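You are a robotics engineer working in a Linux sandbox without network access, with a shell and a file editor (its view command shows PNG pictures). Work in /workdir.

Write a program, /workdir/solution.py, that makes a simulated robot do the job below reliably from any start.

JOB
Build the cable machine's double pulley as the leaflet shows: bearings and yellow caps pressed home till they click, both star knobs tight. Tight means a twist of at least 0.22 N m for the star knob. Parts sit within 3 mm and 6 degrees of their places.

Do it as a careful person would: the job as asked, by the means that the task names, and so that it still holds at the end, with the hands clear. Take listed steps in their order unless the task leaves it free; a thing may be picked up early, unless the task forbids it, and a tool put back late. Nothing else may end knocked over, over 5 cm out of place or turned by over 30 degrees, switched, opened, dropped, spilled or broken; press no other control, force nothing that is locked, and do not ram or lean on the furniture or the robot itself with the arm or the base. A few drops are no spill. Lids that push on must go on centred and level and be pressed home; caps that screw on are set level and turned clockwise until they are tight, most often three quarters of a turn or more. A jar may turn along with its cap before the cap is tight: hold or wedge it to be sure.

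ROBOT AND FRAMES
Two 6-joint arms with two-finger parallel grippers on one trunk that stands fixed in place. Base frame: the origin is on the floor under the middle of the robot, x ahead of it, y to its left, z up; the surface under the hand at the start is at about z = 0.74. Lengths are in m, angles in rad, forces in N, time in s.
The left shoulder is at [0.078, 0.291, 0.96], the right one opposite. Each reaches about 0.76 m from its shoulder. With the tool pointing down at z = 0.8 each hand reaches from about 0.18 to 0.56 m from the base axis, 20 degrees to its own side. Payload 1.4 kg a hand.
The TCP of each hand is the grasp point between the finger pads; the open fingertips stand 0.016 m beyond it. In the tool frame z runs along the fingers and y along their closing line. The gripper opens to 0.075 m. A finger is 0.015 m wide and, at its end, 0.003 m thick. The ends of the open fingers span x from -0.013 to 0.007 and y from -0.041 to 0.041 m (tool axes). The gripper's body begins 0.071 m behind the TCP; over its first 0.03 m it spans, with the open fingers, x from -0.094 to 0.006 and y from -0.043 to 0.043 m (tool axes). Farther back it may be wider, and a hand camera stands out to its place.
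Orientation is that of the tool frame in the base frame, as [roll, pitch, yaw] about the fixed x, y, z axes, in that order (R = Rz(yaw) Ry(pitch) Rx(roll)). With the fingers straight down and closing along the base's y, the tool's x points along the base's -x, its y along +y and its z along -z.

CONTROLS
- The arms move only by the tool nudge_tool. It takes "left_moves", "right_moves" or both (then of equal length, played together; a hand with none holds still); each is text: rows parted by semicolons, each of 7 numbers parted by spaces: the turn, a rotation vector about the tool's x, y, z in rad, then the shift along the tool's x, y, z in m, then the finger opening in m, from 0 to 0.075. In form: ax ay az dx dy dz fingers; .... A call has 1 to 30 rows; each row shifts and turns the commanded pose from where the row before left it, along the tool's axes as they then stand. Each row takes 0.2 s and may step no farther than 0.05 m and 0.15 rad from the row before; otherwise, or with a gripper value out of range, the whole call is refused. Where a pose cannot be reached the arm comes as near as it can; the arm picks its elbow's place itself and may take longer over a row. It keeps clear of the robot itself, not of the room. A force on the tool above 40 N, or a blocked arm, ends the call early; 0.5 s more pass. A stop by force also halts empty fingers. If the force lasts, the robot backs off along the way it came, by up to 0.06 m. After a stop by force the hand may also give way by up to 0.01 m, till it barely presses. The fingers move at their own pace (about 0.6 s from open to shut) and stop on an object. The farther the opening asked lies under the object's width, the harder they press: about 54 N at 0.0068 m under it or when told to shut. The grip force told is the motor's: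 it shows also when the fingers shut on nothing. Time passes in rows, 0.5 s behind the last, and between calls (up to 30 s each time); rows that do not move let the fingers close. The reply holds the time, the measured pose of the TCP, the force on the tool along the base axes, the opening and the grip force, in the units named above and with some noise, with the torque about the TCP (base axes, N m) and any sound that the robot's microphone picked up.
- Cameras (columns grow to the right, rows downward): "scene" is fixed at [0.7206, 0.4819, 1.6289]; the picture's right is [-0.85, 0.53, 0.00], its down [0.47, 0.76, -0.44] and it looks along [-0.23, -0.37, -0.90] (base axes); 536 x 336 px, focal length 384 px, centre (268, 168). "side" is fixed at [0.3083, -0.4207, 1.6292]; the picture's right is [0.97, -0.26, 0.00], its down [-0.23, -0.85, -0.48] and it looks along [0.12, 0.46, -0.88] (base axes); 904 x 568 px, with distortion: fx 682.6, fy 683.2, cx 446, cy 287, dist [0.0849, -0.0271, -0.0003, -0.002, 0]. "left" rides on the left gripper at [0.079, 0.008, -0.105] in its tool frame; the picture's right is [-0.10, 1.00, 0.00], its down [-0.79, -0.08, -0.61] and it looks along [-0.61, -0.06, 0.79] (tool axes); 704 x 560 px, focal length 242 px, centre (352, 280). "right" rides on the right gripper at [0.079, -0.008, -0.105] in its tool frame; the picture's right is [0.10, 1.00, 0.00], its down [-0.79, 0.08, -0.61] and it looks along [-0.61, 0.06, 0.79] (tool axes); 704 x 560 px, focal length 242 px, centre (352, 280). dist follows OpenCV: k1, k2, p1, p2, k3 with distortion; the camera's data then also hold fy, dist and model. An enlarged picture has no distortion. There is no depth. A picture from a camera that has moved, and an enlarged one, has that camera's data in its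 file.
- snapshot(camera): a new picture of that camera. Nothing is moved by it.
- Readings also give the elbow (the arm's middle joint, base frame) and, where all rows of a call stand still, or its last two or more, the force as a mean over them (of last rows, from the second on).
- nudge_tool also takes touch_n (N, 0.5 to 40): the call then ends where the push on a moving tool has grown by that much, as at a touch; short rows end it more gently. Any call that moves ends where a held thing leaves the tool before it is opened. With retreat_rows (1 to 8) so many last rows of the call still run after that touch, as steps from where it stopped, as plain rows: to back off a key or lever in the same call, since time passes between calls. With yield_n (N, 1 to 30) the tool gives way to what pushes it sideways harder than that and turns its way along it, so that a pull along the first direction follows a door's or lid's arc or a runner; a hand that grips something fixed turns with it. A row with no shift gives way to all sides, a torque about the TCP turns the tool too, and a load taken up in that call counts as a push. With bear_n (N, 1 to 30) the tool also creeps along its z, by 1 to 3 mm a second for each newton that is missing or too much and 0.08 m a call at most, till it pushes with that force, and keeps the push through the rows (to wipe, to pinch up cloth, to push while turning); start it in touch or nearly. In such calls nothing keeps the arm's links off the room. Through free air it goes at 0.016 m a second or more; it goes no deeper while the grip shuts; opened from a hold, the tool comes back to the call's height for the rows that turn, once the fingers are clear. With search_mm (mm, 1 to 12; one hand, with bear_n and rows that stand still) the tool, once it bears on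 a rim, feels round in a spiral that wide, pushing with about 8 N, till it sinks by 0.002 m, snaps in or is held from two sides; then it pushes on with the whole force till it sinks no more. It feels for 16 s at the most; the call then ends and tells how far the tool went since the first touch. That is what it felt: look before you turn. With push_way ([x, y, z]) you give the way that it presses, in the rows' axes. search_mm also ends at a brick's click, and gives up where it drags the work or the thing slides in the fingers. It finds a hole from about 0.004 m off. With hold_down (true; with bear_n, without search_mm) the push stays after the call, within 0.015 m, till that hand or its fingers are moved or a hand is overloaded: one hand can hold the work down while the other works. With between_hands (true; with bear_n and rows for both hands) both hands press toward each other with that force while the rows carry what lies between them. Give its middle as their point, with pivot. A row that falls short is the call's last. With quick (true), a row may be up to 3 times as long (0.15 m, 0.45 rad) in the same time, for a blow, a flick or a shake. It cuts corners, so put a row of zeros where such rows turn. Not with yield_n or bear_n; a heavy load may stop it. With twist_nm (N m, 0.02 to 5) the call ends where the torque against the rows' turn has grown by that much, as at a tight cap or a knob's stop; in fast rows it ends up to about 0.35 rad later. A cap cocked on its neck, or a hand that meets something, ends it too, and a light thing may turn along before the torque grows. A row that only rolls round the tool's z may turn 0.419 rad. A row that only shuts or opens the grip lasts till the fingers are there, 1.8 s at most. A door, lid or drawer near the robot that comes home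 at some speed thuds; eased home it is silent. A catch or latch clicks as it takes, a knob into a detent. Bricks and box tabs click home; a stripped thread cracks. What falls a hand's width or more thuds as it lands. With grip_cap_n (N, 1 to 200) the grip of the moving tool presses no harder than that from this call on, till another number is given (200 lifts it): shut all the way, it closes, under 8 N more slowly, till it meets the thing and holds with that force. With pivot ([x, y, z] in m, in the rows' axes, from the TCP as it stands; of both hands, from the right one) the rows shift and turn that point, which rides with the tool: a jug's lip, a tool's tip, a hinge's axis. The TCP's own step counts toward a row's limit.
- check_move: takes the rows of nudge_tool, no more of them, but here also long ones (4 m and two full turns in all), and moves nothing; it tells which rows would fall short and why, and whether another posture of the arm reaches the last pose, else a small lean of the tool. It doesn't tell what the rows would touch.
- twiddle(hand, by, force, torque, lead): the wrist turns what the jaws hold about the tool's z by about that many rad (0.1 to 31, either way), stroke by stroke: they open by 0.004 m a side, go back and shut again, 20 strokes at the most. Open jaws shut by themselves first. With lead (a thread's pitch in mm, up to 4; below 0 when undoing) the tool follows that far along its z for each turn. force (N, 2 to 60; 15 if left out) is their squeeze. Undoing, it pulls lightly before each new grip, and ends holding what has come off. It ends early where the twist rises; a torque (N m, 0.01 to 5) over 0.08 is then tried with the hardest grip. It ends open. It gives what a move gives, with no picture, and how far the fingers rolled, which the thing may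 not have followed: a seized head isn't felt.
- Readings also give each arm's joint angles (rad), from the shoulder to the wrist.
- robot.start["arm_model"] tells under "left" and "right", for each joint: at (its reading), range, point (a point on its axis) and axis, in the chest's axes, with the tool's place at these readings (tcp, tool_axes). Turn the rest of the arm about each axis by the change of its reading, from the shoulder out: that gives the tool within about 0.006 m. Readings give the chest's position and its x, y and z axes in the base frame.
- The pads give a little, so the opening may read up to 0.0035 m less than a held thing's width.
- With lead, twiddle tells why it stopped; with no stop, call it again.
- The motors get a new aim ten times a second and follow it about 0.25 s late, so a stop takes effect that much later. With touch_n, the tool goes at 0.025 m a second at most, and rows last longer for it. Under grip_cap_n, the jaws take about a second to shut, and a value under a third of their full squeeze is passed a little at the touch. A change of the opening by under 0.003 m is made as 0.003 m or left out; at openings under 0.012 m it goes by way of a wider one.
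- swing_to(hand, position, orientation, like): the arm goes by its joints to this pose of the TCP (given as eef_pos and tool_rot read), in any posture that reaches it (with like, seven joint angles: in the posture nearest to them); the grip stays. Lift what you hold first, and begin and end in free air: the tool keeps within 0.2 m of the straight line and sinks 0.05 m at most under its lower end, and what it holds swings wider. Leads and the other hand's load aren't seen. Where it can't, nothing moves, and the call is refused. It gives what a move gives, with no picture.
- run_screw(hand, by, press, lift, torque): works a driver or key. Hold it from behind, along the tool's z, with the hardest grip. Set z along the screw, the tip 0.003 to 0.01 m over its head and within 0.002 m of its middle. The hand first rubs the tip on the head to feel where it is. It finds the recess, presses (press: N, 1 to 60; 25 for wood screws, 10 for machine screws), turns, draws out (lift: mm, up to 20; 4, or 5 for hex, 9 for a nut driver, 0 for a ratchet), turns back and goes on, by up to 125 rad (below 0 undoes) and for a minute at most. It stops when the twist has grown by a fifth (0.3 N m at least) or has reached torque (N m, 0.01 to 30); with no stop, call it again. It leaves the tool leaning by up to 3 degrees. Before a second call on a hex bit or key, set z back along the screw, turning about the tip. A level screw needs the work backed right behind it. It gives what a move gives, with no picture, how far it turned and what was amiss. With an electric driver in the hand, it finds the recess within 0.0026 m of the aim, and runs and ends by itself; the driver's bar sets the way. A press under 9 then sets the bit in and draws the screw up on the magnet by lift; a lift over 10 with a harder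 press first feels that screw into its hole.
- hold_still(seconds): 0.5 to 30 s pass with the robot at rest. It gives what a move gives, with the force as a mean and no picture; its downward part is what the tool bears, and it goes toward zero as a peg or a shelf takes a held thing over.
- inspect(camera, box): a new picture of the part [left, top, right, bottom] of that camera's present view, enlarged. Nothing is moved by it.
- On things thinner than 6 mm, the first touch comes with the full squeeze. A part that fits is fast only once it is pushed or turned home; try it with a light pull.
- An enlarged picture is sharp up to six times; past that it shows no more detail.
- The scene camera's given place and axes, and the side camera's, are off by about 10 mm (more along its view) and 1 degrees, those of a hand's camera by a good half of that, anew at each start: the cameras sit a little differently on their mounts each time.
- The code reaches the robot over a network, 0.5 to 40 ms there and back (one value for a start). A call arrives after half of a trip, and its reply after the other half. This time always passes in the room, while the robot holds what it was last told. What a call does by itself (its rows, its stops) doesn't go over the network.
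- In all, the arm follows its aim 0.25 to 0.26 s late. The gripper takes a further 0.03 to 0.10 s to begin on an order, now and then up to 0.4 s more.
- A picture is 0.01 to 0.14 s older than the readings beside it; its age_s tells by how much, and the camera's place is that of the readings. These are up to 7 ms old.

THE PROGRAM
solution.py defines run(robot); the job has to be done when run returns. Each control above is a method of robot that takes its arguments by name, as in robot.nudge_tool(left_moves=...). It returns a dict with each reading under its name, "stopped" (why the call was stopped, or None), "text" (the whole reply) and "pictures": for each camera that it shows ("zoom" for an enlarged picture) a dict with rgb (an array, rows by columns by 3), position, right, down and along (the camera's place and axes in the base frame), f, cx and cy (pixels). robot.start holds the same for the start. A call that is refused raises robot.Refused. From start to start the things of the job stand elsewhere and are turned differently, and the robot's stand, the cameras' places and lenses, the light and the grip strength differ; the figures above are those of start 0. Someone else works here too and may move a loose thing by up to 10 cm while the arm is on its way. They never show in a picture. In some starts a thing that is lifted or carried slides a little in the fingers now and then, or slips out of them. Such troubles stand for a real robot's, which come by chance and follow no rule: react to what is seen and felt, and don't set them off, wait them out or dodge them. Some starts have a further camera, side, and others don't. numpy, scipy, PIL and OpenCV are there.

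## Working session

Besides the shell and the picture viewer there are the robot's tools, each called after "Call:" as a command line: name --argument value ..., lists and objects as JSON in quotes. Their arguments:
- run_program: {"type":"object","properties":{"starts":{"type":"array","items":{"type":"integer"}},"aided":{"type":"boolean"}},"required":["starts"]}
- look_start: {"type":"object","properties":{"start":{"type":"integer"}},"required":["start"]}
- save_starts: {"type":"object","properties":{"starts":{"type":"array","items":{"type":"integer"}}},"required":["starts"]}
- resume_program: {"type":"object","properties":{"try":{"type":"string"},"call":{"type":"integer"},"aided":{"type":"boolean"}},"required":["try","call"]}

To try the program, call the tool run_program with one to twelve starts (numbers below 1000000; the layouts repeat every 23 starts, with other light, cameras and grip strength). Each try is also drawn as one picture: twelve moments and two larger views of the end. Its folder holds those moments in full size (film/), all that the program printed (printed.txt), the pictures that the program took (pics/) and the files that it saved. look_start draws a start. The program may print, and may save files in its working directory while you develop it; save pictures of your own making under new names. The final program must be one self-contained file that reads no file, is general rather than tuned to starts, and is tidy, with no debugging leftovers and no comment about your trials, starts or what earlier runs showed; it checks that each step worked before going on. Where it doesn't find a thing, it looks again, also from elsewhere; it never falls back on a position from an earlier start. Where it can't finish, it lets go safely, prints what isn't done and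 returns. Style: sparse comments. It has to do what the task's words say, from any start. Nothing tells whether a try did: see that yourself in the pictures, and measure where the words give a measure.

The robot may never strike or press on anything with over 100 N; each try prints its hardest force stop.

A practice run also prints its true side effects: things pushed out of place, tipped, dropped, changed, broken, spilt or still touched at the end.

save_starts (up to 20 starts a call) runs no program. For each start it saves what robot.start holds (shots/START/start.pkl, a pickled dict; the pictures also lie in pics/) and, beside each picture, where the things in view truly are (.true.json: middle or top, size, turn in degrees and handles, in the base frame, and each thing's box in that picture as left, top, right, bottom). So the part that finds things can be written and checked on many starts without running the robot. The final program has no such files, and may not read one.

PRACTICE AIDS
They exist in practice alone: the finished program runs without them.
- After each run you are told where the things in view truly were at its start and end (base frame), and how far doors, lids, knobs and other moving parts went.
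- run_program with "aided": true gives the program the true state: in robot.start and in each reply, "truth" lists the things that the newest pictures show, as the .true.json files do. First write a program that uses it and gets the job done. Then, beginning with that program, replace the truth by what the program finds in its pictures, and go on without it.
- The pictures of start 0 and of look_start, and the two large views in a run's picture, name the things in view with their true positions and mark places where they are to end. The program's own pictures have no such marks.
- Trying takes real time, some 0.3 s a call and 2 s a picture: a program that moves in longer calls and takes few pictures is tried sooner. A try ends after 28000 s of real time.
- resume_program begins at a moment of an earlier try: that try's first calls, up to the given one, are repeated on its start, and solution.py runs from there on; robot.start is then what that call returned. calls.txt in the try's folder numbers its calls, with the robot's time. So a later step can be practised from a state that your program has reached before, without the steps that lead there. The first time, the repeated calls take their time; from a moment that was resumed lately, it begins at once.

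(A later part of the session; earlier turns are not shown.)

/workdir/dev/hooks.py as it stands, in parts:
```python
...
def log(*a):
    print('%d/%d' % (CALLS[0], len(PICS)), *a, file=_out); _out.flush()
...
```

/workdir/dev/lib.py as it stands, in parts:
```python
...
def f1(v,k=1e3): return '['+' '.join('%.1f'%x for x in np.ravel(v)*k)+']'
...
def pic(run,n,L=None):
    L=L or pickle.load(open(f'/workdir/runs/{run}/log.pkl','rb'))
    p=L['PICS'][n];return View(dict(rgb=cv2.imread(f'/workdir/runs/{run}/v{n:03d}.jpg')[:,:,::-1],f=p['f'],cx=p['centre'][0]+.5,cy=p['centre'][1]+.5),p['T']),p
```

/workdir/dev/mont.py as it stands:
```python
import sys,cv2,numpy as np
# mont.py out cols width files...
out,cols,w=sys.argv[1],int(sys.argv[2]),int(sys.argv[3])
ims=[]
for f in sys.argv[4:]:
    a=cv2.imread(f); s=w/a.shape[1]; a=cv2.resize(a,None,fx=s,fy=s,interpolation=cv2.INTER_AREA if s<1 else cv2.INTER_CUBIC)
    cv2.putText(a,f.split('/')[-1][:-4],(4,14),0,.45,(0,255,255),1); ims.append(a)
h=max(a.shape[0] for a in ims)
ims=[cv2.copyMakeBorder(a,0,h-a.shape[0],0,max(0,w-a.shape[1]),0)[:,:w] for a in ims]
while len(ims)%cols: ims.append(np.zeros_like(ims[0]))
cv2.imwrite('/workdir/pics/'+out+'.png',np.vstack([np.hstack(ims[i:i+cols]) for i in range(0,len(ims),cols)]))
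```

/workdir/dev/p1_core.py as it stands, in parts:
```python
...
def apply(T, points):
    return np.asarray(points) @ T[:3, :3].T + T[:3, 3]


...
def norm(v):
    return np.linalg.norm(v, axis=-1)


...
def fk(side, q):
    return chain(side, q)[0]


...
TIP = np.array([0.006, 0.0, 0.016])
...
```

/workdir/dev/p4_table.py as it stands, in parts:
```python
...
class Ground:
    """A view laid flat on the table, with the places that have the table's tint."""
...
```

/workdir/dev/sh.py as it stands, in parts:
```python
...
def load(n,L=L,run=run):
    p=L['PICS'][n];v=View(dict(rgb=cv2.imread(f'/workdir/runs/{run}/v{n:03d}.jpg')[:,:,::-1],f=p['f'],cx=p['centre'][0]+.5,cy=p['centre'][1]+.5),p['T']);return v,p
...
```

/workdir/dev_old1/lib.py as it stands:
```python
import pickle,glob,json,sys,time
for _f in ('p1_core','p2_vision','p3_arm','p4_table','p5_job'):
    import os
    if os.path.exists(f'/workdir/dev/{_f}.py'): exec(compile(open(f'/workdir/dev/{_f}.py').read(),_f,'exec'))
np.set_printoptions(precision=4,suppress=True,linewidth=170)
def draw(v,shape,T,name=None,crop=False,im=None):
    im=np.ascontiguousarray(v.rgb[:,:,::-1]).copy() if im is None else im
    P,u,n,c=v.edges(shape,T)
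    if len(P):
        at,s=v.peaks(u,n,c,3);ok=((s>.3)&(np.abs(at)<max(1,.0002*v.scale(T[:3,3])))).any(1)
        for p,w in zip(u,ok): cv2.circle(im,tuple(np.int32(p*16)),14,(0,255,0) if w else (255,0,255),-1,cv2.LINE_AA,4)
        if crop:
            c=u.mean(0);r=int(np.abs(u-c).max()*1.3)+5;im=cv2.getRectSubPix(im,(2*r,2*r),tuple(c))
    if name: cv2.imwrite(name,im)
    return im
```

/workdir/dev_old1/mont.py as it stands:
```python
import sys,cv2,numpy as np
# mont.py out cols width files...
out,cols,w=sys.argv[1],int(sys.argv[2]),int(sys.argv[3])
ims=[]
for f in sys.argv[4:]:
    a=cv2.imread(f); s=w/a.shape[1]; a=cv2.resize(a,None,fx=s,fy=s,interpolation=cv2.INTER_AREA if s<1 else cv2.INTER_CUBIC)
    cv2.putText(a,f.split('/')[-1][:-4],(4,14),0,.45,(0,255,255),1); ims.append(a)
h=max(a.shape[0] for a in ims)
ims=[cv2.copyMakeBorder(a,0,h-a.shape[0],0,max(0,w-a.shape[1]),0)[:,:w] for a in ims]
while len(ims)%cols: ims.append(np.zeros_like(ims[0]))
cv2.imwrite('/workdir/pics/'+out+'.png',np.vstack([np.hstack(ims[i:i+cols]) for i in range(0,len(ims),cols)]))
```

```bash
cd /workdir; grep -n "stations\|PUT axle\|PICK axle" -A1 runs/019_start*/out.txt | grep "stations\|PUT\|down" | cut -c1-170;  python3 - <<'E'
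import pickle,numpy as np
for s in range(12):
    L=pickle.load(open(f'/workdir/runs/019_start{s}/log.pkl','rb'))
    out=[];last=None
    for i,p in enumerate(L['PICS']):
        F=[f for f in p['fits'] if f['shape']=='assembly' and not p.get('panorama')]
        if F:
            f=F[-1];x=f['T'][:2,3]*1e3;h=np.degrees(np.arctan2(f['T'][1,0],f['T'][0,0]))
            if last is None or np.linalg.norm(x-last)>12: out.append('%d:(%.0f,%.0f,%.0f)'%(i,*x,h));last=x
    print(s,' '.join(out))
E
```

```text
runs/019_start0/out.txt:33:26/6 stations 1917 [np.float64(2.65), np.float64(2.65), np.float64(2.65), np.float64(2.65), np.float64(2.65)] now inf
runs/019_start0/out.txt:43:53/13 PUT axle plate [365.0 0.0 740.0] 1.3089969389957472
runs/019_start0/out.txt-44-58/13 down [361.1 -2.6 740.1] w 7.6
runs/019_start1/out.txt:41:24/6 stations 1769 [np.float64(4.05), np.float64(4.05), np.float64(4.13), np.float64(4.13), np.float64(4.13)] now inf
runs/019_start1/out.txt:51:50/13 PUT axle plate [315.0 100.0 740.0] 1.3089969389957472
runs/019_start1/out.txt-52-55/13 down [314.5 97.1 739.7] w 7.4
runs/019_start10/out.txt:36:24/6 stations 1263 [np.float64(7.78), np.float64(7.78), np.float64(7.78), np.float64(7.9), np.float64(7.9)] now inf
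runs/019_start10/out.txt:42:38/8 PUT axle plate [315.0 0.0 740.0] 1.3089969389957472
runs/019_start10/out.txt-43-43/8 down [314.7 0.7 743.4] w 7.3
runs/019_start11/out.txt:52:69/15 stations 122 [np.float64(7.43), np.float64(7.64), np.float64(12.71), np.float64(12.87), np.float64(12.87)] now inf
runs/019_start11/out.txt:58:80/17 PUT axle plate [240.0 -50.0 740.0] -1.5707963267948968
runs/019_start11/out.txt-59-85/17 down [235.9 -53.9 740.2] w 7.3
runs/019_start2/out.txt:33:26/6 stations 1259 [np.float64(7.01), np.float64(7.07), np.float64(7.2), np.float64(7.2), np.float64(7.29)] now inf
runs/019_start2/out.txt:39:37/8 PUT axle plate [290.0 50.0 740.0] -1.8325957145940461
runs/019_start2/out.txt-40-42/8 down [288.6 52.1 741.2] w 7.5
runs/019_start3/out.txt:36:26/6 stations 1758 [np.float64(5.52), np.float64(5.52), np.float64(5.52), np.float64(5.62), np.float64(5.62)] now 8.318622432960677
runs/019_start3/out.txt:46:53/13 PUT axle plate [315.0 0.0 740.0] 1.3089969389957472
runs/019_start3/out.txt-47-58/13 down [311.2 -1.4 740.2] w 7.3
runs/019_start4/out.txt:33:26/6 stations 1951 [np.float64(5.68), np.float64(5.9), np.float64(6.02), np.float64(6.11), np.float64(6.11)] now 8.975958072359118
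runs/019_start4/out.txt:39:37/8 PUT axle plate [290.0 0.0 740.0] -1.3089969389957472
runs/019_start4/out.txt-40-42/8 down [287.8 1.2 742.8] w 7.3
runs/019_start5/out.txt:34:30/8 stations 861 [np.float64(6.21), np.float64(6.25), np.float64(6.29), np.float64(6.29), np.float64(6.29)] now inf
runs/019_start5/out.txt:40:40/10 PUT axle plate [440.0 350.0 740.0] 1.3089969389957472
runs/019_start5/out.txt-41-44/10 down [435.2 348.8 741.4] w 7.2
runs/019_start6/out.txt:35:26/6 stations 1729 [np.float64(6.02), np.float64(6.02), np.float64(6.02), np.float64(6.1), np.float64(6.12)] now 8.78544441921385
runs/019_start6/out.txt:41:37/8 PUT axle plate [365.0 50.0 740.0] -1.3089969389957472
runs/019_start6/out.txt-42-42/8 down [362.0 50.0 740.5] w 7.4
runs/019_start7/out.txt:31:26/6 stations 1638 [np.float64(4.64), np.float64(4.64), np.float64(4.75), np.float64(4.77), np.float64(4.77)] now inf
runs/019_start7/out.txt:37:42/8 PUT axle plate [315.0 0.0 740.0] 1.5707963267948966
runs/019_start7/out.txt-38-47/8 down [313.5 1.3 742.8] w 7.4
runs/019_start8/out.txt:33:26/6 stations 2125 [np.float64(3.34), np.float64(3.34), np.float64(3.34), np.float64(3.45), np.float64(3.45)] now inf
runs/019_start8/out.txt:43:52/13 PUT axle plate [315.0 0.0 740.0] 1.3089969389957472
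runs/019_start8/out.txt-44-57/13 down [314.2 -1.8 740.8] w 7.3
runs/019_start9/out.txt:39:26/6 stations 2076 [np.float64(5.39), np.float64(5.39), np.float64(5.49), np.float64(5.49), np.float64(5.49)] now 6.501848457329628
runs/019_start9/out.txt:49:50/13 PUT axle plate [315.0 0.0 740.0] -1.8325957145940461
runs/019_start9/out.txt-50-55/13 down [312.6 -2.9 740.4] w 7.6
0 2:(420,70,8) 3:(408,72,7) 10:(419,78,6) 13:(361,-2,75) 178:(340,-1,92) 180:(357,-0,77) 192:(336,3,93) 193:(355,1,76) 194:(337,-0,92) 195:(355,2,76) 199:(336,0,95) 207:(355,2,76) 209:(335,-0,92) 214:(354,2,77)
1 2:(295,155,-4) 3:(310,154,-5) 7:(301,170,-1) 8:(305,155,-4) 13:(314,97,75) 137:(300,101,90) 138:(315,95,75) 139:(324,80,64)
2 2:(478,70,-85) 3:(491,61,-86) 8:(289,51,-106) 148:(266,56,-88) 149:(285,51,-107)
3 2:(366,186,63) 3:(384,178,62) 13:(311,-1,75) 109:(317,-22,94) 111:(309,-3,75) 171:(320,-11,68)
4 2:(519,98,-89) 3:(502,94,-88) 8:(288,-1,-75) 87:(316,6,-73) 88:(291,4,-75) 97:(288,20,-57) 98:(289,6,-74) 150:(265,-12,-57) 151:(287,4,-75) 156:(266,-10,-58) 157:(285,4,-75) 158:(266,-11,-58) 160:(284,3,-76)
5 2:(347,377,45) 4:(324,346,44) 5:(349,340,45) 10:(435,350,75) 151:(393,348,75) 155:(411,353,76) 160:(426,348,74)
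6 2:(431,65,-20) 3:(446,55,-20) 8:(362,50,-75) 32:(348,68,-73) 33:(358,51,-75)
7 2:(549,37,85) 3:(557,53,85) 8:(313,0,89) 128:(297,-4,106) 129:(313,2,89)
8 2:(426,17,-6) 3:(408,26,-6) 13:(314,-1,75) 35:(299,-2,93) 39:(313,-3,75) 67:(332,-10,91) 68:(313,-2,75) 94:(332,-10,92) 98:(312,-3,75) 100:(294,4,90) 101:(312,-3,75) 171:(291,-0,90) 173:(311,-2,71) 178:(291,-1,87) 179:(312,-3,70) 180:(293,-1,88) 183:(311,-1,71) 202:(294,2,86) 203:(313,-2,71) 213:(317,19,88) 215:(313,-1,72) 216:(325,-4,88) 217:(302,-2,87)
9 2:(344,125,-71) 13:(314,-3,-105)
10 2:(545,248,84) 3:(530,245,84) 8:(314,0,75) 129:(297,-0,90) 132:(315,0,74) 156:(320,-18,91) 157:(315,-1,73) 201:(327,1,86) 203:(309,-1,71)
11 3:(489,-35,-88) 4:(502,-27,-86) 9:(491,-38,-86) 11:(495,-26,-86) 17:(236,-53,-90) 140:(232,-67,-90)
```

```bash
cd /workdir; head -57 runs/019_start11/out.txt | cut -c1-150; cd dev; cat > t6.py <<'E'
from lib import *
v,_=pic(sys.argv[1],0);g=Ground(v)
im=v.rgb[:,:,::-1]
m=np.uint8(g.top[::-1,::-1]*255)
cv2.imwrite('/workdir/pics/m.png',np.vstack([cv2.resize(im,(1000,627)),cv2.merge([m]*3)]))
E
python3 t6.py 019_start11
```

```text
13/1    slab [606.5 568.5] r 0.34 q 0.21 n 86
13/1    slab [731.0 -196.1] r 0.24 q 0.17 n 76
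13/1    slab [197.0 119.6] r 0.10 q 0.13 n 59
13/1    cand sheave [606.2 143.1] r 0.68 q 0.44 n 65
13/1    cand sleeve [325.2 -106.0] r 0.17 q 0.44 n 50
13/1    cand spacer [334.6 -83.7] r 0.39 q 0.98 n 96
13/1    cand spacer [709.9 97.1] r 0.18 q 0.42 n 42
13/1 SURVEY 0 {'spacer': 3, 'sheave': 1, 'bearing': 2, 'sleeve': 3, 'cover plate': 1, 'star knob': 2, 'cap': 3}
19/2    slab [490.0 -26.4] r 0.73 q 0.78 n 352
19/2    slab [589.1 -18.3] r 0.58 q 0.25 n 91
19/2    slab [550.6 36.3] r 0.33 q 0.17 n 71
19/2    slab [647.5 -87.4] r 0.21 q 0.21 n 93
25/4 plate right q 0.66 n 297 [-10.9 37.8 -32.6 -1.4 -8.4 -9.1]
28/5 plate right q 0.75 n 329 [5.9 4.0 5.5 -1.3 -0.1 -4.7]
31/6 plate right q 0.70 n 265 [8.8 1.5 7.7 -0.6 2.1 -1.1]
34/7 plate right q 0.70 n 307 [-1.5 0.4 -6.6 0.4 -0.7 1.1]
34/7    slab [583.1 -33.2] r 0.58 q 0.74 n 192
34/7    slab [626.1 -80.6] r 0.21 q 0.14 n 37
34/7    slab [741.4 -15.7] r 0.12 q 0.28 n 52
34/7    slab [742.3 -122.9] r 0.12 q 0.20 n 53
34/7    leaflet [-6.8 2.6 -1462.6 146.9 -8.8 -14.0] q 1.00 n 51
34/7    cand sheave [436.2 310.8] r 0.92 q 0.86 n 132
34/7    cand sleeve [656.9 -52.9] r 0.95 q 0.71 n 80
34/7    cand sleeve [655.7 -52.4] r 0.75 q 0.57 n 64
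34/7    cand sleeve [626.0 52.1] r 0.18 q 0.42 n 17
34/7    cand cap [629.9 -233.8] r 0.56 q 0.46 n 43
34/7    cand star knob [567.2 47.5] r 0.26 q 0.44 n 53
34/7    cand bearing [430.3 -68.7] r 0.52 q 0.80 n 106
34/7    cand bearing [524.4 254.0] r 0.47 q 0.86 n 113
34/7    cand spacer [403.7 110.4] r 0.44 q 0.96 n 94
34/7    cand spacer [351.4 -80.2] r 0.40 q 0.97 n 95
34/7    cand spacer [416.6 49.5] r 0.38 q 0.96 n 94
34/7    cand spacer [659.4 41.4] r 0.33 q 1.00 n 25
34/7 SURVEY 1 {'spacer': 1, 'sleeve': 2, 'star knob': 2, 'cap': 2}
40/8    cand sleeve [427.0 -197.5] r 1.09 q 0.59 n 66
40/8    cand sleeve [632.3 19.8] r 0.19 q 0.40 n 45
40/8    cand cap [486.7 -187.6] r 0.66 q 0.48 n 44
40/8    cand cap [433.0 -280.6] r 0.65 q 0.47 n 43
40/8    cand star knob [540.4 -273.7] r 0.92 q 0.53 n 61
40/8    cand star knob [456.1 -333.4] r 0.82 q 0.63 n 73
40/8    cand star knob [635.3 166.9] r 0.54 q 0.47 n 55
40/8    cand spacer [350.3 -73.7] r 0.46 q 0.92 n 90
40/8    cand spacer [664.1 37.2] r 0.32 q 0.85 n 84
40/8 SURVEY 2 {'sleeve': 1}
46/10 plate left q 0.81 n 360 [-34.1 25.3 24.5 -9.4 -5.5 -0.2]
49/11 plate left q 0.87 n 335 [-9.2 -0.7 -1.3 0.1 0.7 -4.7]
52/12 plate left q 0.78 n 240 [3.6 0.8 2.4 -0.3 -0.0 0.0]
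55/13 plate left q 0.80 n 352 [-2.0 0.9 -1.7 -1.6 -1.8 0.6]
61/14 SURVEY 3 {'sleeve': 1}
69/15    cand sleeve [437.6 -477.0] r 1.08 q 0.54 n 60
69/15 SURVEY 4 {}
69/15 stations 122 [np.float64(7.43), np.float64(7.64), np.float64(12.71), np.float64(12.87), np.float64(12.87)] now inf
69/15 PICK axle plate right yaw 94 tilt 20 [494.8 -26.9 740.3]
72/16 plate right q 0.79 n 259 [0.0 -0.6 5.5 1.4 2.2 -0.7]
74/17 plate right q 0.77 n 237 [0.4 0.2 2.2 -0.6 1.3 0.3]
78/17 at [3.6 1.2 38.3]
80/17 grip w 7.3 f 24
```

View /workdir/pics/m.png

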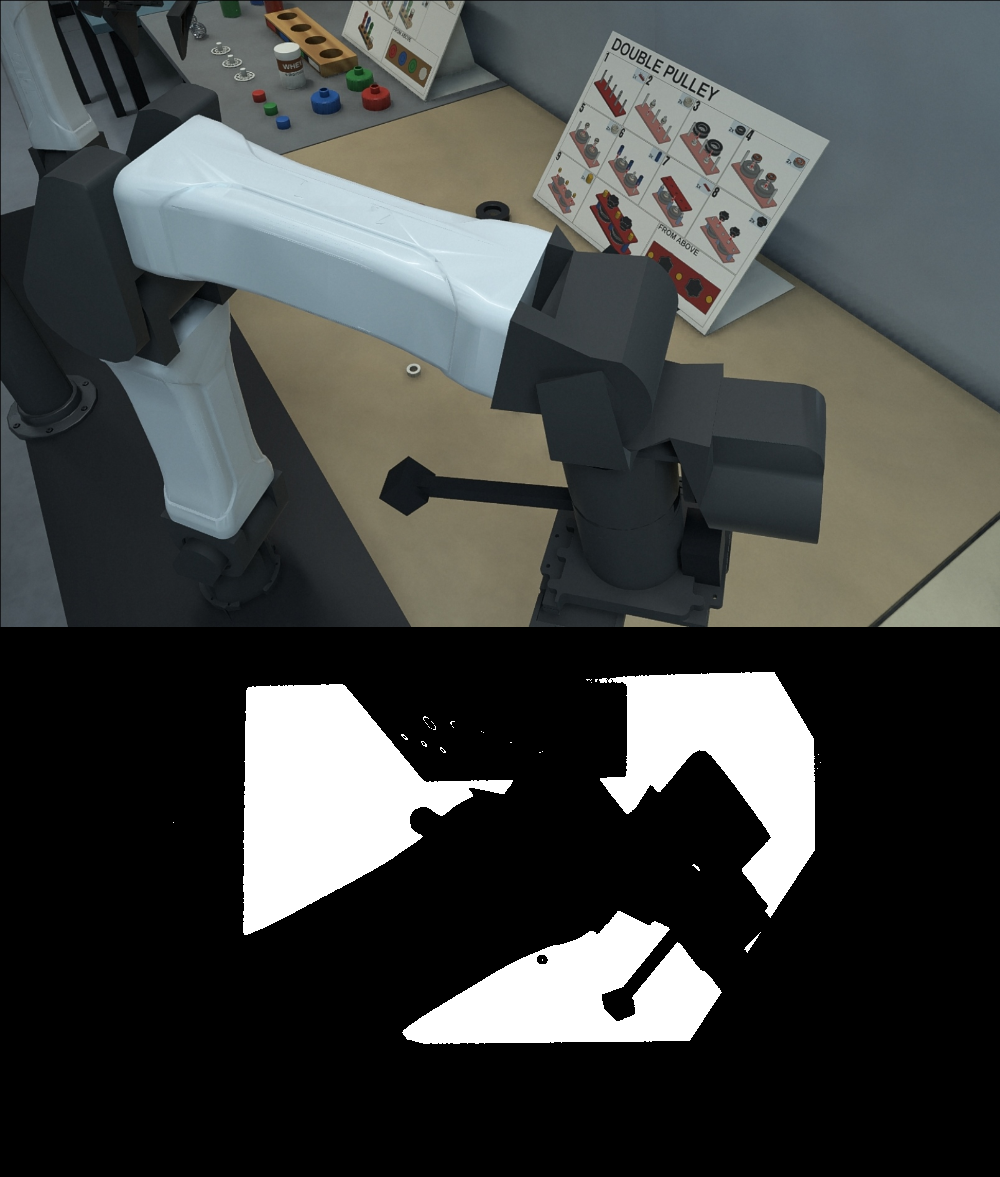

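```bash
cd /workdir; awk -F/ '$1>=860' runs/019_start5/out.txt | grep -v "slab\|twist\|cand [^s]\|cand s[^t]" | cut -c1-150 | head -40; cd dev; python3 sh.py 019_start5 3 600 145 161 172
```

```text
863/144 plate left q 0.74 n 255 [0.6 -0.3 -1.4 0.2 0.2 0.3]
863/144 mounted star knob q 0.73 n 80 [0.0 0.3 -0.4] [-0.7 -3.4 1000.0]
863/144 at [5.1 0.6 13.8]
865/144 grip w 37.9 f 53
887/145 plate left q 0.81 n 138 [0.9 -0.8 6.2 -0.6 0.3 0.8]
887/145 mounted star knob q 0.68 n 69 [0.0 0.4 -0.7] [-3.7 -1.2 1000.0]
887/145 CHECKPOINT 13 sim 1423 real 2444 cpu 52
887/145 PICK star knob left yaw 38 tilt 20 [566.7 353.1 740.0]
891/146 thing star knob q 0.46 n 51 [0.4 -0.4 -14.2 -9.5 -4.5 -3.4] [557.3 348.6 736.6]
891/146 FAILED the star knob is not where it was ['mount', 'fetch', 'pick', 'measure', 'see_thing']
906/148 plate left q 0.74 n 321 [-5.8 7.5 -3.5 -4.5 -1.6 1.6]
906/148    cand star knob [255.6 949.6] r 0.35 q 0.40 n 48
906/148    cand star knob [258.1 938.6] r 0.32 q 0.42 n 50
906/148    cand star knob [155.4 873.6] r 0.21 q 0.41 n 50
906/148 SURVEY 0 {'star knob': 1}
912/149 SURVEY 1 {'star knob': 1}
918/150 SURVEY 2 {'star knob': 1}
924/152 plate right q 0.55 n 226 [20.1 36.2 29.0 -33.3 0.7 -10.4]
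927/153 plate right q 0.54 n 222 [8.0 -8.7 4.5 5.6 -0.4 1.1]
930/154 plate right q 0.42 n 150 [-16.4 -22.4 -2.2 1.5 -6.1 1.2]
933/155 plate right q 0.71 n 282 [-22.8 6.9 -8.4 3.3 1.0 -2.5]
936/156 plate right q 0.69 n 276 [4.5 1.4 -4.0 1.6 0.8 1.7]
942/157 SURVEY 3 {'star knob': 1}
950/158    cand star knob [558.5 817.1] r 0.17 q 0.44 n 51
950/158 SURVEY 4 {'star knob': 1}
956/159 SURVEY 5 {'star knob': 1}
956/159 CHECKPOINT 13 sim 1512 real 2544 cpu 73
956/159 FAILED no star knob can be fetched ['mount', 'fetch']
970/161 plate left q 0.75 n 325 [-4.1 6.7 -0.6 -0.1 0.4 1.6]
970/161    cand star knob [562.1 351.8] r 0.90 q 0.71 n 80
970/161    cand star knob [293.2 985.4] r 0.52 q 0.54 n 63
970/161    cand star knob [328.1 849.2] r 0.24 q 0.43 n 51
970/161    cand star knob [174.3 822.1] r 0.24 q 0.50 n 60
970/161    cand star knob [257.6 768.3] r 0.23 q 0.46 n 54
970/161 SURVEY 0 {}
970/161 CHECKPOINT 13 sim 1525 real 2562 cpu 78
970/161 PICK star knob left yaw 38 tilt 20 [562.1 351.8 740.0]
973/162 thing star knob q 0.45 n 49 [0.0 -0.2 -1.2 -4.9 -3.5 -4.1] [557.2 348.4 735.9]
973/162 FAILED the star knob is not where it was ['mount', 'fetch', 'pick', 'measure', 'see_thing']
988/164 plate left q 0.74 n 319 [-4.3 6.6 0.1 0.1 0.1 1.5]
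```

View /workdir/pics/m.png

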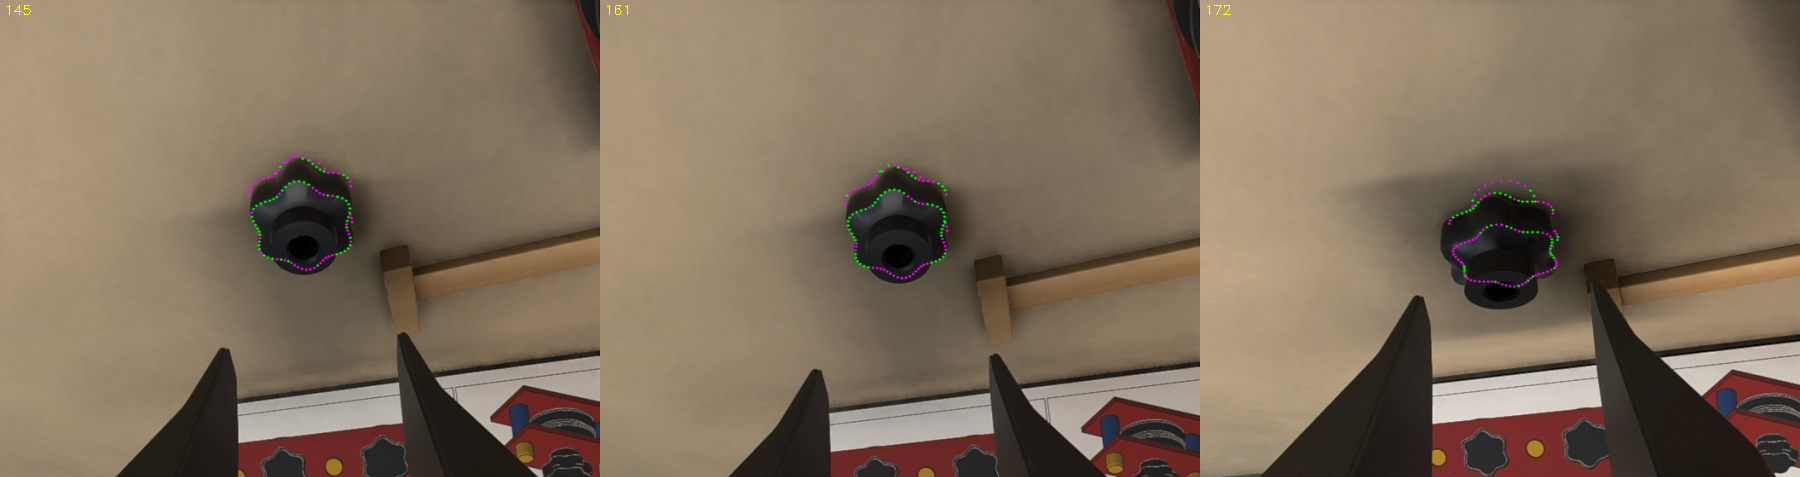

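```bash
cd /workdir; for s in 2 3 10; do echo == $s; grep -B10 "FAILED the star knob is not" runs/019_start$s/out.txt | cut -c1-130;  done
```

```text
== 2
859/130   twist 0.186 of 0.200: 0.09 [-0.24 -0.15  0.17 -4.1   4.4   8.6 ] [-0.2 -0.3 -2.2]
860/130   twist 0.179 of 0.200: 0.12 [-0.29  0.05  0.2  -2.1   4.4   8.4 ] [-0.1 -0.1 -2.3]
861/130   twist 0.052 of 0.080: 0.13 [-0.23  0.08  0.21 -0.3   4.   12.7 ] [-0.3 -0.2 -2.5]
862/130   twist 0.051 of 0.080: 0.18 [-0.22  0.02  0.26  0.3   3.9  12.6 ] [-0.4 -0.2 -2.5]
863/130   twist 0.049 of 0.080: 0.13 [-0.34  0.12  0.21  0.9   3.3  11.7 ] [-0.2 -0.2 -2.6]
864/130   twist 0.047 of 0.080: 0.21 [-0.27  0.07  0.29  1.6   2.9  11.8 ] [0.0 -0.3 -2.6]
865/130   twist 0.050 of 0.080: 0.21 [-0.15  0.03  0.29  2.4   1.   18.8 ] [0.0 -0.4 -2.8]
866/130   twist 0.044 of 0.080: 0.20 [-0.2   0.05  0.28  4.    1.   18.3 ] [0.1 -0.6 -3.0]
867/130   twist 0.042 of 0.080: 0.23 [-0.16  0.01  0.31  3.1   0.1  15.8 ] [0.3 -0.3 -2.8]
868/130   twist 0.038 of 0.080: 0.27 [-0.18  0.03  0.35  3.3   0.8  13.4 ] [0.3 -0.1 -2.9]
871/130 FAILED the star knob is not tight ['mount', 'screw']
== 3
806/132   twist 0.200 of 0.200: 0.01 [-0.13  0.09  0.09  3.5   5.5   8.6 ] [-2.7 -2.5 -2.8]
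807/132   twist 0.198 of 0.200: -0.03 [-0.07 -0.08  0.05  2.    4.    8.3 ] [-3.1 -2.9 -2.8]
808/132   twist 0.196 of 0.200: 0.03 [-0.23  0.07  0.11  2.3   5.2   8.9 ] [-3.4 -3.0 -2.9]
809/132   twist 0.201 of 0.200: 0.01 [-0.17  0.09  0.09  2.7   3.9   8.5 ] [-4.1 -2.8 -2.9]
810/132   twist 0.199 of 0.200: -0.01 [-0.22  0.15  0.07  3.4   5.2   8.2 ] [-4.6 -2.9 -3.0]
811/132   twist 0.198 of 0.200: 0.00 [-0.24  0.21  0.08  2.1   3.4   9.  ] [-4.9 -2.0 -3.0]
812/132   twist 0.196 of 0.200: -0.01 [-0.13  0.27  0.07  3.    2.4  11.3 ] [-4.3 -0.0 -3.8]
813/132   twist 0.164 of 0.163: 0.02 [-0.09  0.24  0.1   2.5   2.    9.6 ] [-3.8 0.5 -3.5]
818/133 plate right q 0.62 n 184 [0.5 0.1 -1.5 0.4 2.1 -0.1]
818/133 mounted star knob q 0.41 n 45 [0.2 -0.3 -1.7] [-1.4 -0.9 1000.0]
818/133 FAILED the star knob is not on its post ['mount', 'screw', 'height_on_post']
--
893/142   twist 0.198 of 0.200: 0.00 [-0.16  0.15  0.1  -2.1  -1.8  12.1 ] [-0.9 -0.3 -3.2]
894/142   twist 0.183 of 0.200: 0.11 [ 0.01  0.12  0.21 -4.   -3.3  12.3 ] [-1.1 -0.7 -3.4]
895/142   twist 0.055 of 0.080: 0.20 [ 0.07  0.13  0.3  -3.7  -2.7  15.8 ] [-1.1 -0.6 -3.7]
896/142   twist 0.049 of 0.080: 0.23 [-0.05  0.05  0.38 -4.1  -2.9  16.  ] [-1.2 -0.7 -3.7]
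897/142   twist 0.044 of 0.080: 0.20 [-0.14  0.08  0.4  -2.6  -1.8  14.3 ] [-1.1 -0.7 -3.7]
898/142   twist 0.043 of 0.080: 0.25 [-0.03  0.18  0.45  0.   -0.5  15.4 ] [-1.1 -0.6 -3.9]
899/142   twist 0.036 of 0.080: 0.28 [-0.07  0.17  0.48  0.1   1.3  14.9 ] [-1.3 -0.7 -3.9]
900/142   twist 0.034 of 0.080: 0.28 [-0.04  0.12  0.48 -1.1   2.2  16.4 ] [-1.3 -0.7 -3.9]
901/142   twist 0.035 of 0.080: 0.26 [-0.08  0.06  0.46 -0.5   0.8  15.4 ] [-1.4 -0.7 -4.2]
902/142   twist 0.044 of 0.080: 0.20 [-0.05  0.12  0.4  -2.3  -0.2  15.4 ] [-1.6 -0.8 -4.7]
905/142 FAILED the star knob is not tight ['mount', 'screw']
== 10
870/136   twist 0.197 of 0.200: 0.03 [ 0.12 -0.04  0.12 -2.2  -4.4  11.1 ] [-1.3 -0.3 -1.9]
871/136   twist 0.178 of 0.200: 0.14 [-0.06  0.22  0.23 -1.9  -3.3  12.4 ] [-1.3 -0.2 -2.0]
872/136   twist 0.055 of 0.080: 0.16 [ 0.06 -0.08  0.25 -2.9  -2.3  17.6 ] [-1.6 0.4 -2.6]
873/136   twist 0.050 of 0.080: 0.20 [ 0.02  0.06  0.29 -2.4  -1.7  16.9 ] [-1.6 0.5 -2.7]
874/136   twist 0.047 of 0.080: 0.22 [ 0.12 -0.13  0.31 -2.8  -4.7  16.9 ] [-1.6 0.7 -3.0]
875/136   twist 0.051 of 0.080: 0.17 [ 0.08 -0.09  0.26 -1.8  -4.5  18.  ] [-1.6 0.5 -4.1]
876/136   twist 0.051 of 0.080: 0.23 [-0.02 -0.14  0.32 -1.3  -2.9  17.6 ] [-1.5 0.8 -5.1]
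877/136   twist 0.052 of 0.080: 0.15 [ 0.05  0.01  0.24 -2.1  -3.8  18.4 ] [-1.2 0.7 -5.6]
878/136   twist 0.043 of 0.080: 0.26 [ 0.1   0.    0.35 -3.6  -3.7  18.7 ] [-1.6 0.8 -6.0]
879/136   twist 0.060 of 0.080: 0.13 [ 0.15  0.1   0.22 -2.3  -5.   18.3 ] [-1.8 1.1 -6.0]
882/136 FAILED the star knob is not tight ['mount', 'screw']
```

```bash
cd /workdir; for s in 0 11 6; do echo == $s; grep -B5 -A1 "! stopped in row\|FAILED the sheave is not seen" runs/019_start$s/out.txt | grep -v FAILED.stopped | cut -c1-150;  done; cd dev; python3 - <<'E'
from lib import *
import re
for s in (0,5,6,9,11):
    L=pickle.load(open(f'/workdir/runs/019_start{s}/log.pkl','rb'))['LOG']
    c=[int(l.split('/')[0]) for l in open(f'/workdir/runs/019_start{s}/out.txt') if '! stopped in row' in l][0]
    for e in L:
        if c-2<=e['call']<=c: print(s,e['call'],e['by'],len(e['aims']),f1(apply(fk(e['side'],e['q0']),TIP)),f1(apply(fk(e['side'],e['q']),TIP)),'w',e['w'],e['g'])
E
cd ..; echo; grep -h "^[0-9/]* load" runs/019_start*/out.txt | awk '{gsub(/[][]/," ");n=NF; a=$(n-7);b=$(n-6);c=$(n-5);x=$(n-4);y=$(n-3);z=$(n-2); if(a*a+b*b>50*50||x*x+y*y+z*z>9) print}' | head -30
```

```text
== 0
297/55 PICK bearing left yaw 0 tilt 20 [567.3 331.3 740.0]
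300/56 thing bearing q 0.98 n 129 [1.2 1.4 97.9 -11.0 11.5 -1.2] [556.3 342.7 738.8]
302/57 thing bearing q 0.96 n 127 [2.0 1.2 10.2 1.8 0.6 -2.5] [558.1 343.3 736.3]
307/57 at [-2.8 0.7 0.9]
309/57 grip w 28.4 f 34
310/57    ! stopped in row 7 (left hand): the held thing left the tool; the commanded pose is now the measured one
== 11
280/57 PICK bearing left yaw 0 tilt 20 [524.4 254.0 740.0]
283/58 thing bearing q 0.95 n 126 [1.9 0.2 75.4 5.5 9.1 -0.9] [529.9 263.1 739.1]
285/59 thing bearing q 0.97 n 128 [2.1 0.1 -12.2 1.1 0.3 -2.6] [531.1 263.4 736.5]
288/59 at [-2.8 0.1 0.9]
290/59 grip w 28.8 f 35
291/59    ! stopped in row 6 (left hand): the held thing left the tool; the commanded pose is now the measured one
== 6
121/25 grip w 57.3 f 49
123/26 load sheave q 0.71 n 99 [-9.5 0.4 5.0 -0.1 0.2 -0.2] w 57.3
123/26 THREAD sheave -0.041 cost 0.23 yaw 0 [3.6 0.2 19.1] [-345.3 -19.8 -938.3]
126/27 plate left q 0.75 n 179 [-0.4 0.1 0.3 0.1 0.3 -0.4]
127/28 load sheave q 0.33 n 46 [-0.0 3.8 0.2 -3.5 -0.1 5.0] w 56.9
127/28 FAILED the sheave is not seen in the hand ['mount', 'thread', 'see_load']
127/28 PUT sheave [265.0 75.0 740.0] -1.5712266023810932
--
593/119 thing cover plate q 0.84 n 214 [11.4 -9.2 -16.6 3.5 2.7 -1.8] [671.6 173.0 752.2]
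595/120 thing cover plate q 0.79 n 196 [-0.5 5.2 -1.9 -0.3 -1.3 0.4] [671.3 171.8 752.5]
600/120 at [-0.4 0.5 5.2]
602/120 grip w 69.8 f 50
602/120 PUT cover plate [490.0 250.0 740.0] 3.141592653589793
603/120    ! stopped in row 4 (left hand): the held thing left the tool; the commanded pose is now the measured one
0 308 relax 1 [563.6 329.4 743.3] [563.6 329.6 743.5] w 0.0424 0.041999999999999996
0 309 set_opening 6 [563.6 329.6 743.5] [563.7 329.5 743.6] w 0.0284 0.024
0 310 follow 12 [563.7 329.5 743.6] [563.3 329.4 798.3] w 0.0244 0.024
5 570 follow 5 [466.9 334.6 812.0] [457.0 335.7 805.9] w 0.0554 0.048
5 572 follow 8 [457.0 335.7 805.9] [436.4 345.5 815.0] w 0.0484 0.048
6 601 relax 1 [665.8 178.5 755.1] [666.4 179.4 755.1] w 0.0749 0.075
6 602 set_opening 5 [666.4 179.4 755.1] [666.0 178.7 755.3] w 0.0698 0.0633
6 603 follow 12 [666.0 178.7 755.3] [688.6 175.3 808.7] w 0.0632 0.0633
9 535 relax 1 [632.6 239.4 759.8] [632.6 239.0 759.8] w 0.0749 0.075
9 536 set_opening 5 [632.6 239.0 759.8] [632.7 239.4 759.9] w 0.0699 0.0633
9 537 follow 13 [632.7 239.4 759.9] [648.3 237.8 874.4] w 0.0631 0.0633
11 289 relax 1 [533.3 254.8 742.1] [533.3 255.3 742.2] w 0.0416 0.041999999999999996
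11 290 set_opening 6 [533.3 255.3 742.2] [533.3 254.4 742.3] w 0.0288 0.024
11 291 follow 12 [533.3 254.4 742.3] [534.6 254.1 789.3] w 0.0225 0.024

218/45 load sheave q 0.89 n 134  -30.0 -43.7 11.5 1.5 0.6 0.7  w 52.9
1322/184 load cap q 0.97 n 64  -0.6 1.4 0.2 2.2 -0.2 -3.0  w 13.6
127/28 load sheave q 0.33 n 46  -0.0 3.8 0.2 -3.5 -0.1 5.0  w 56.9
417/85 load spacer q 0.58 n 51  -5.8 -7.3 3.7 2.5 0.3 -2.7  w 17.2
```

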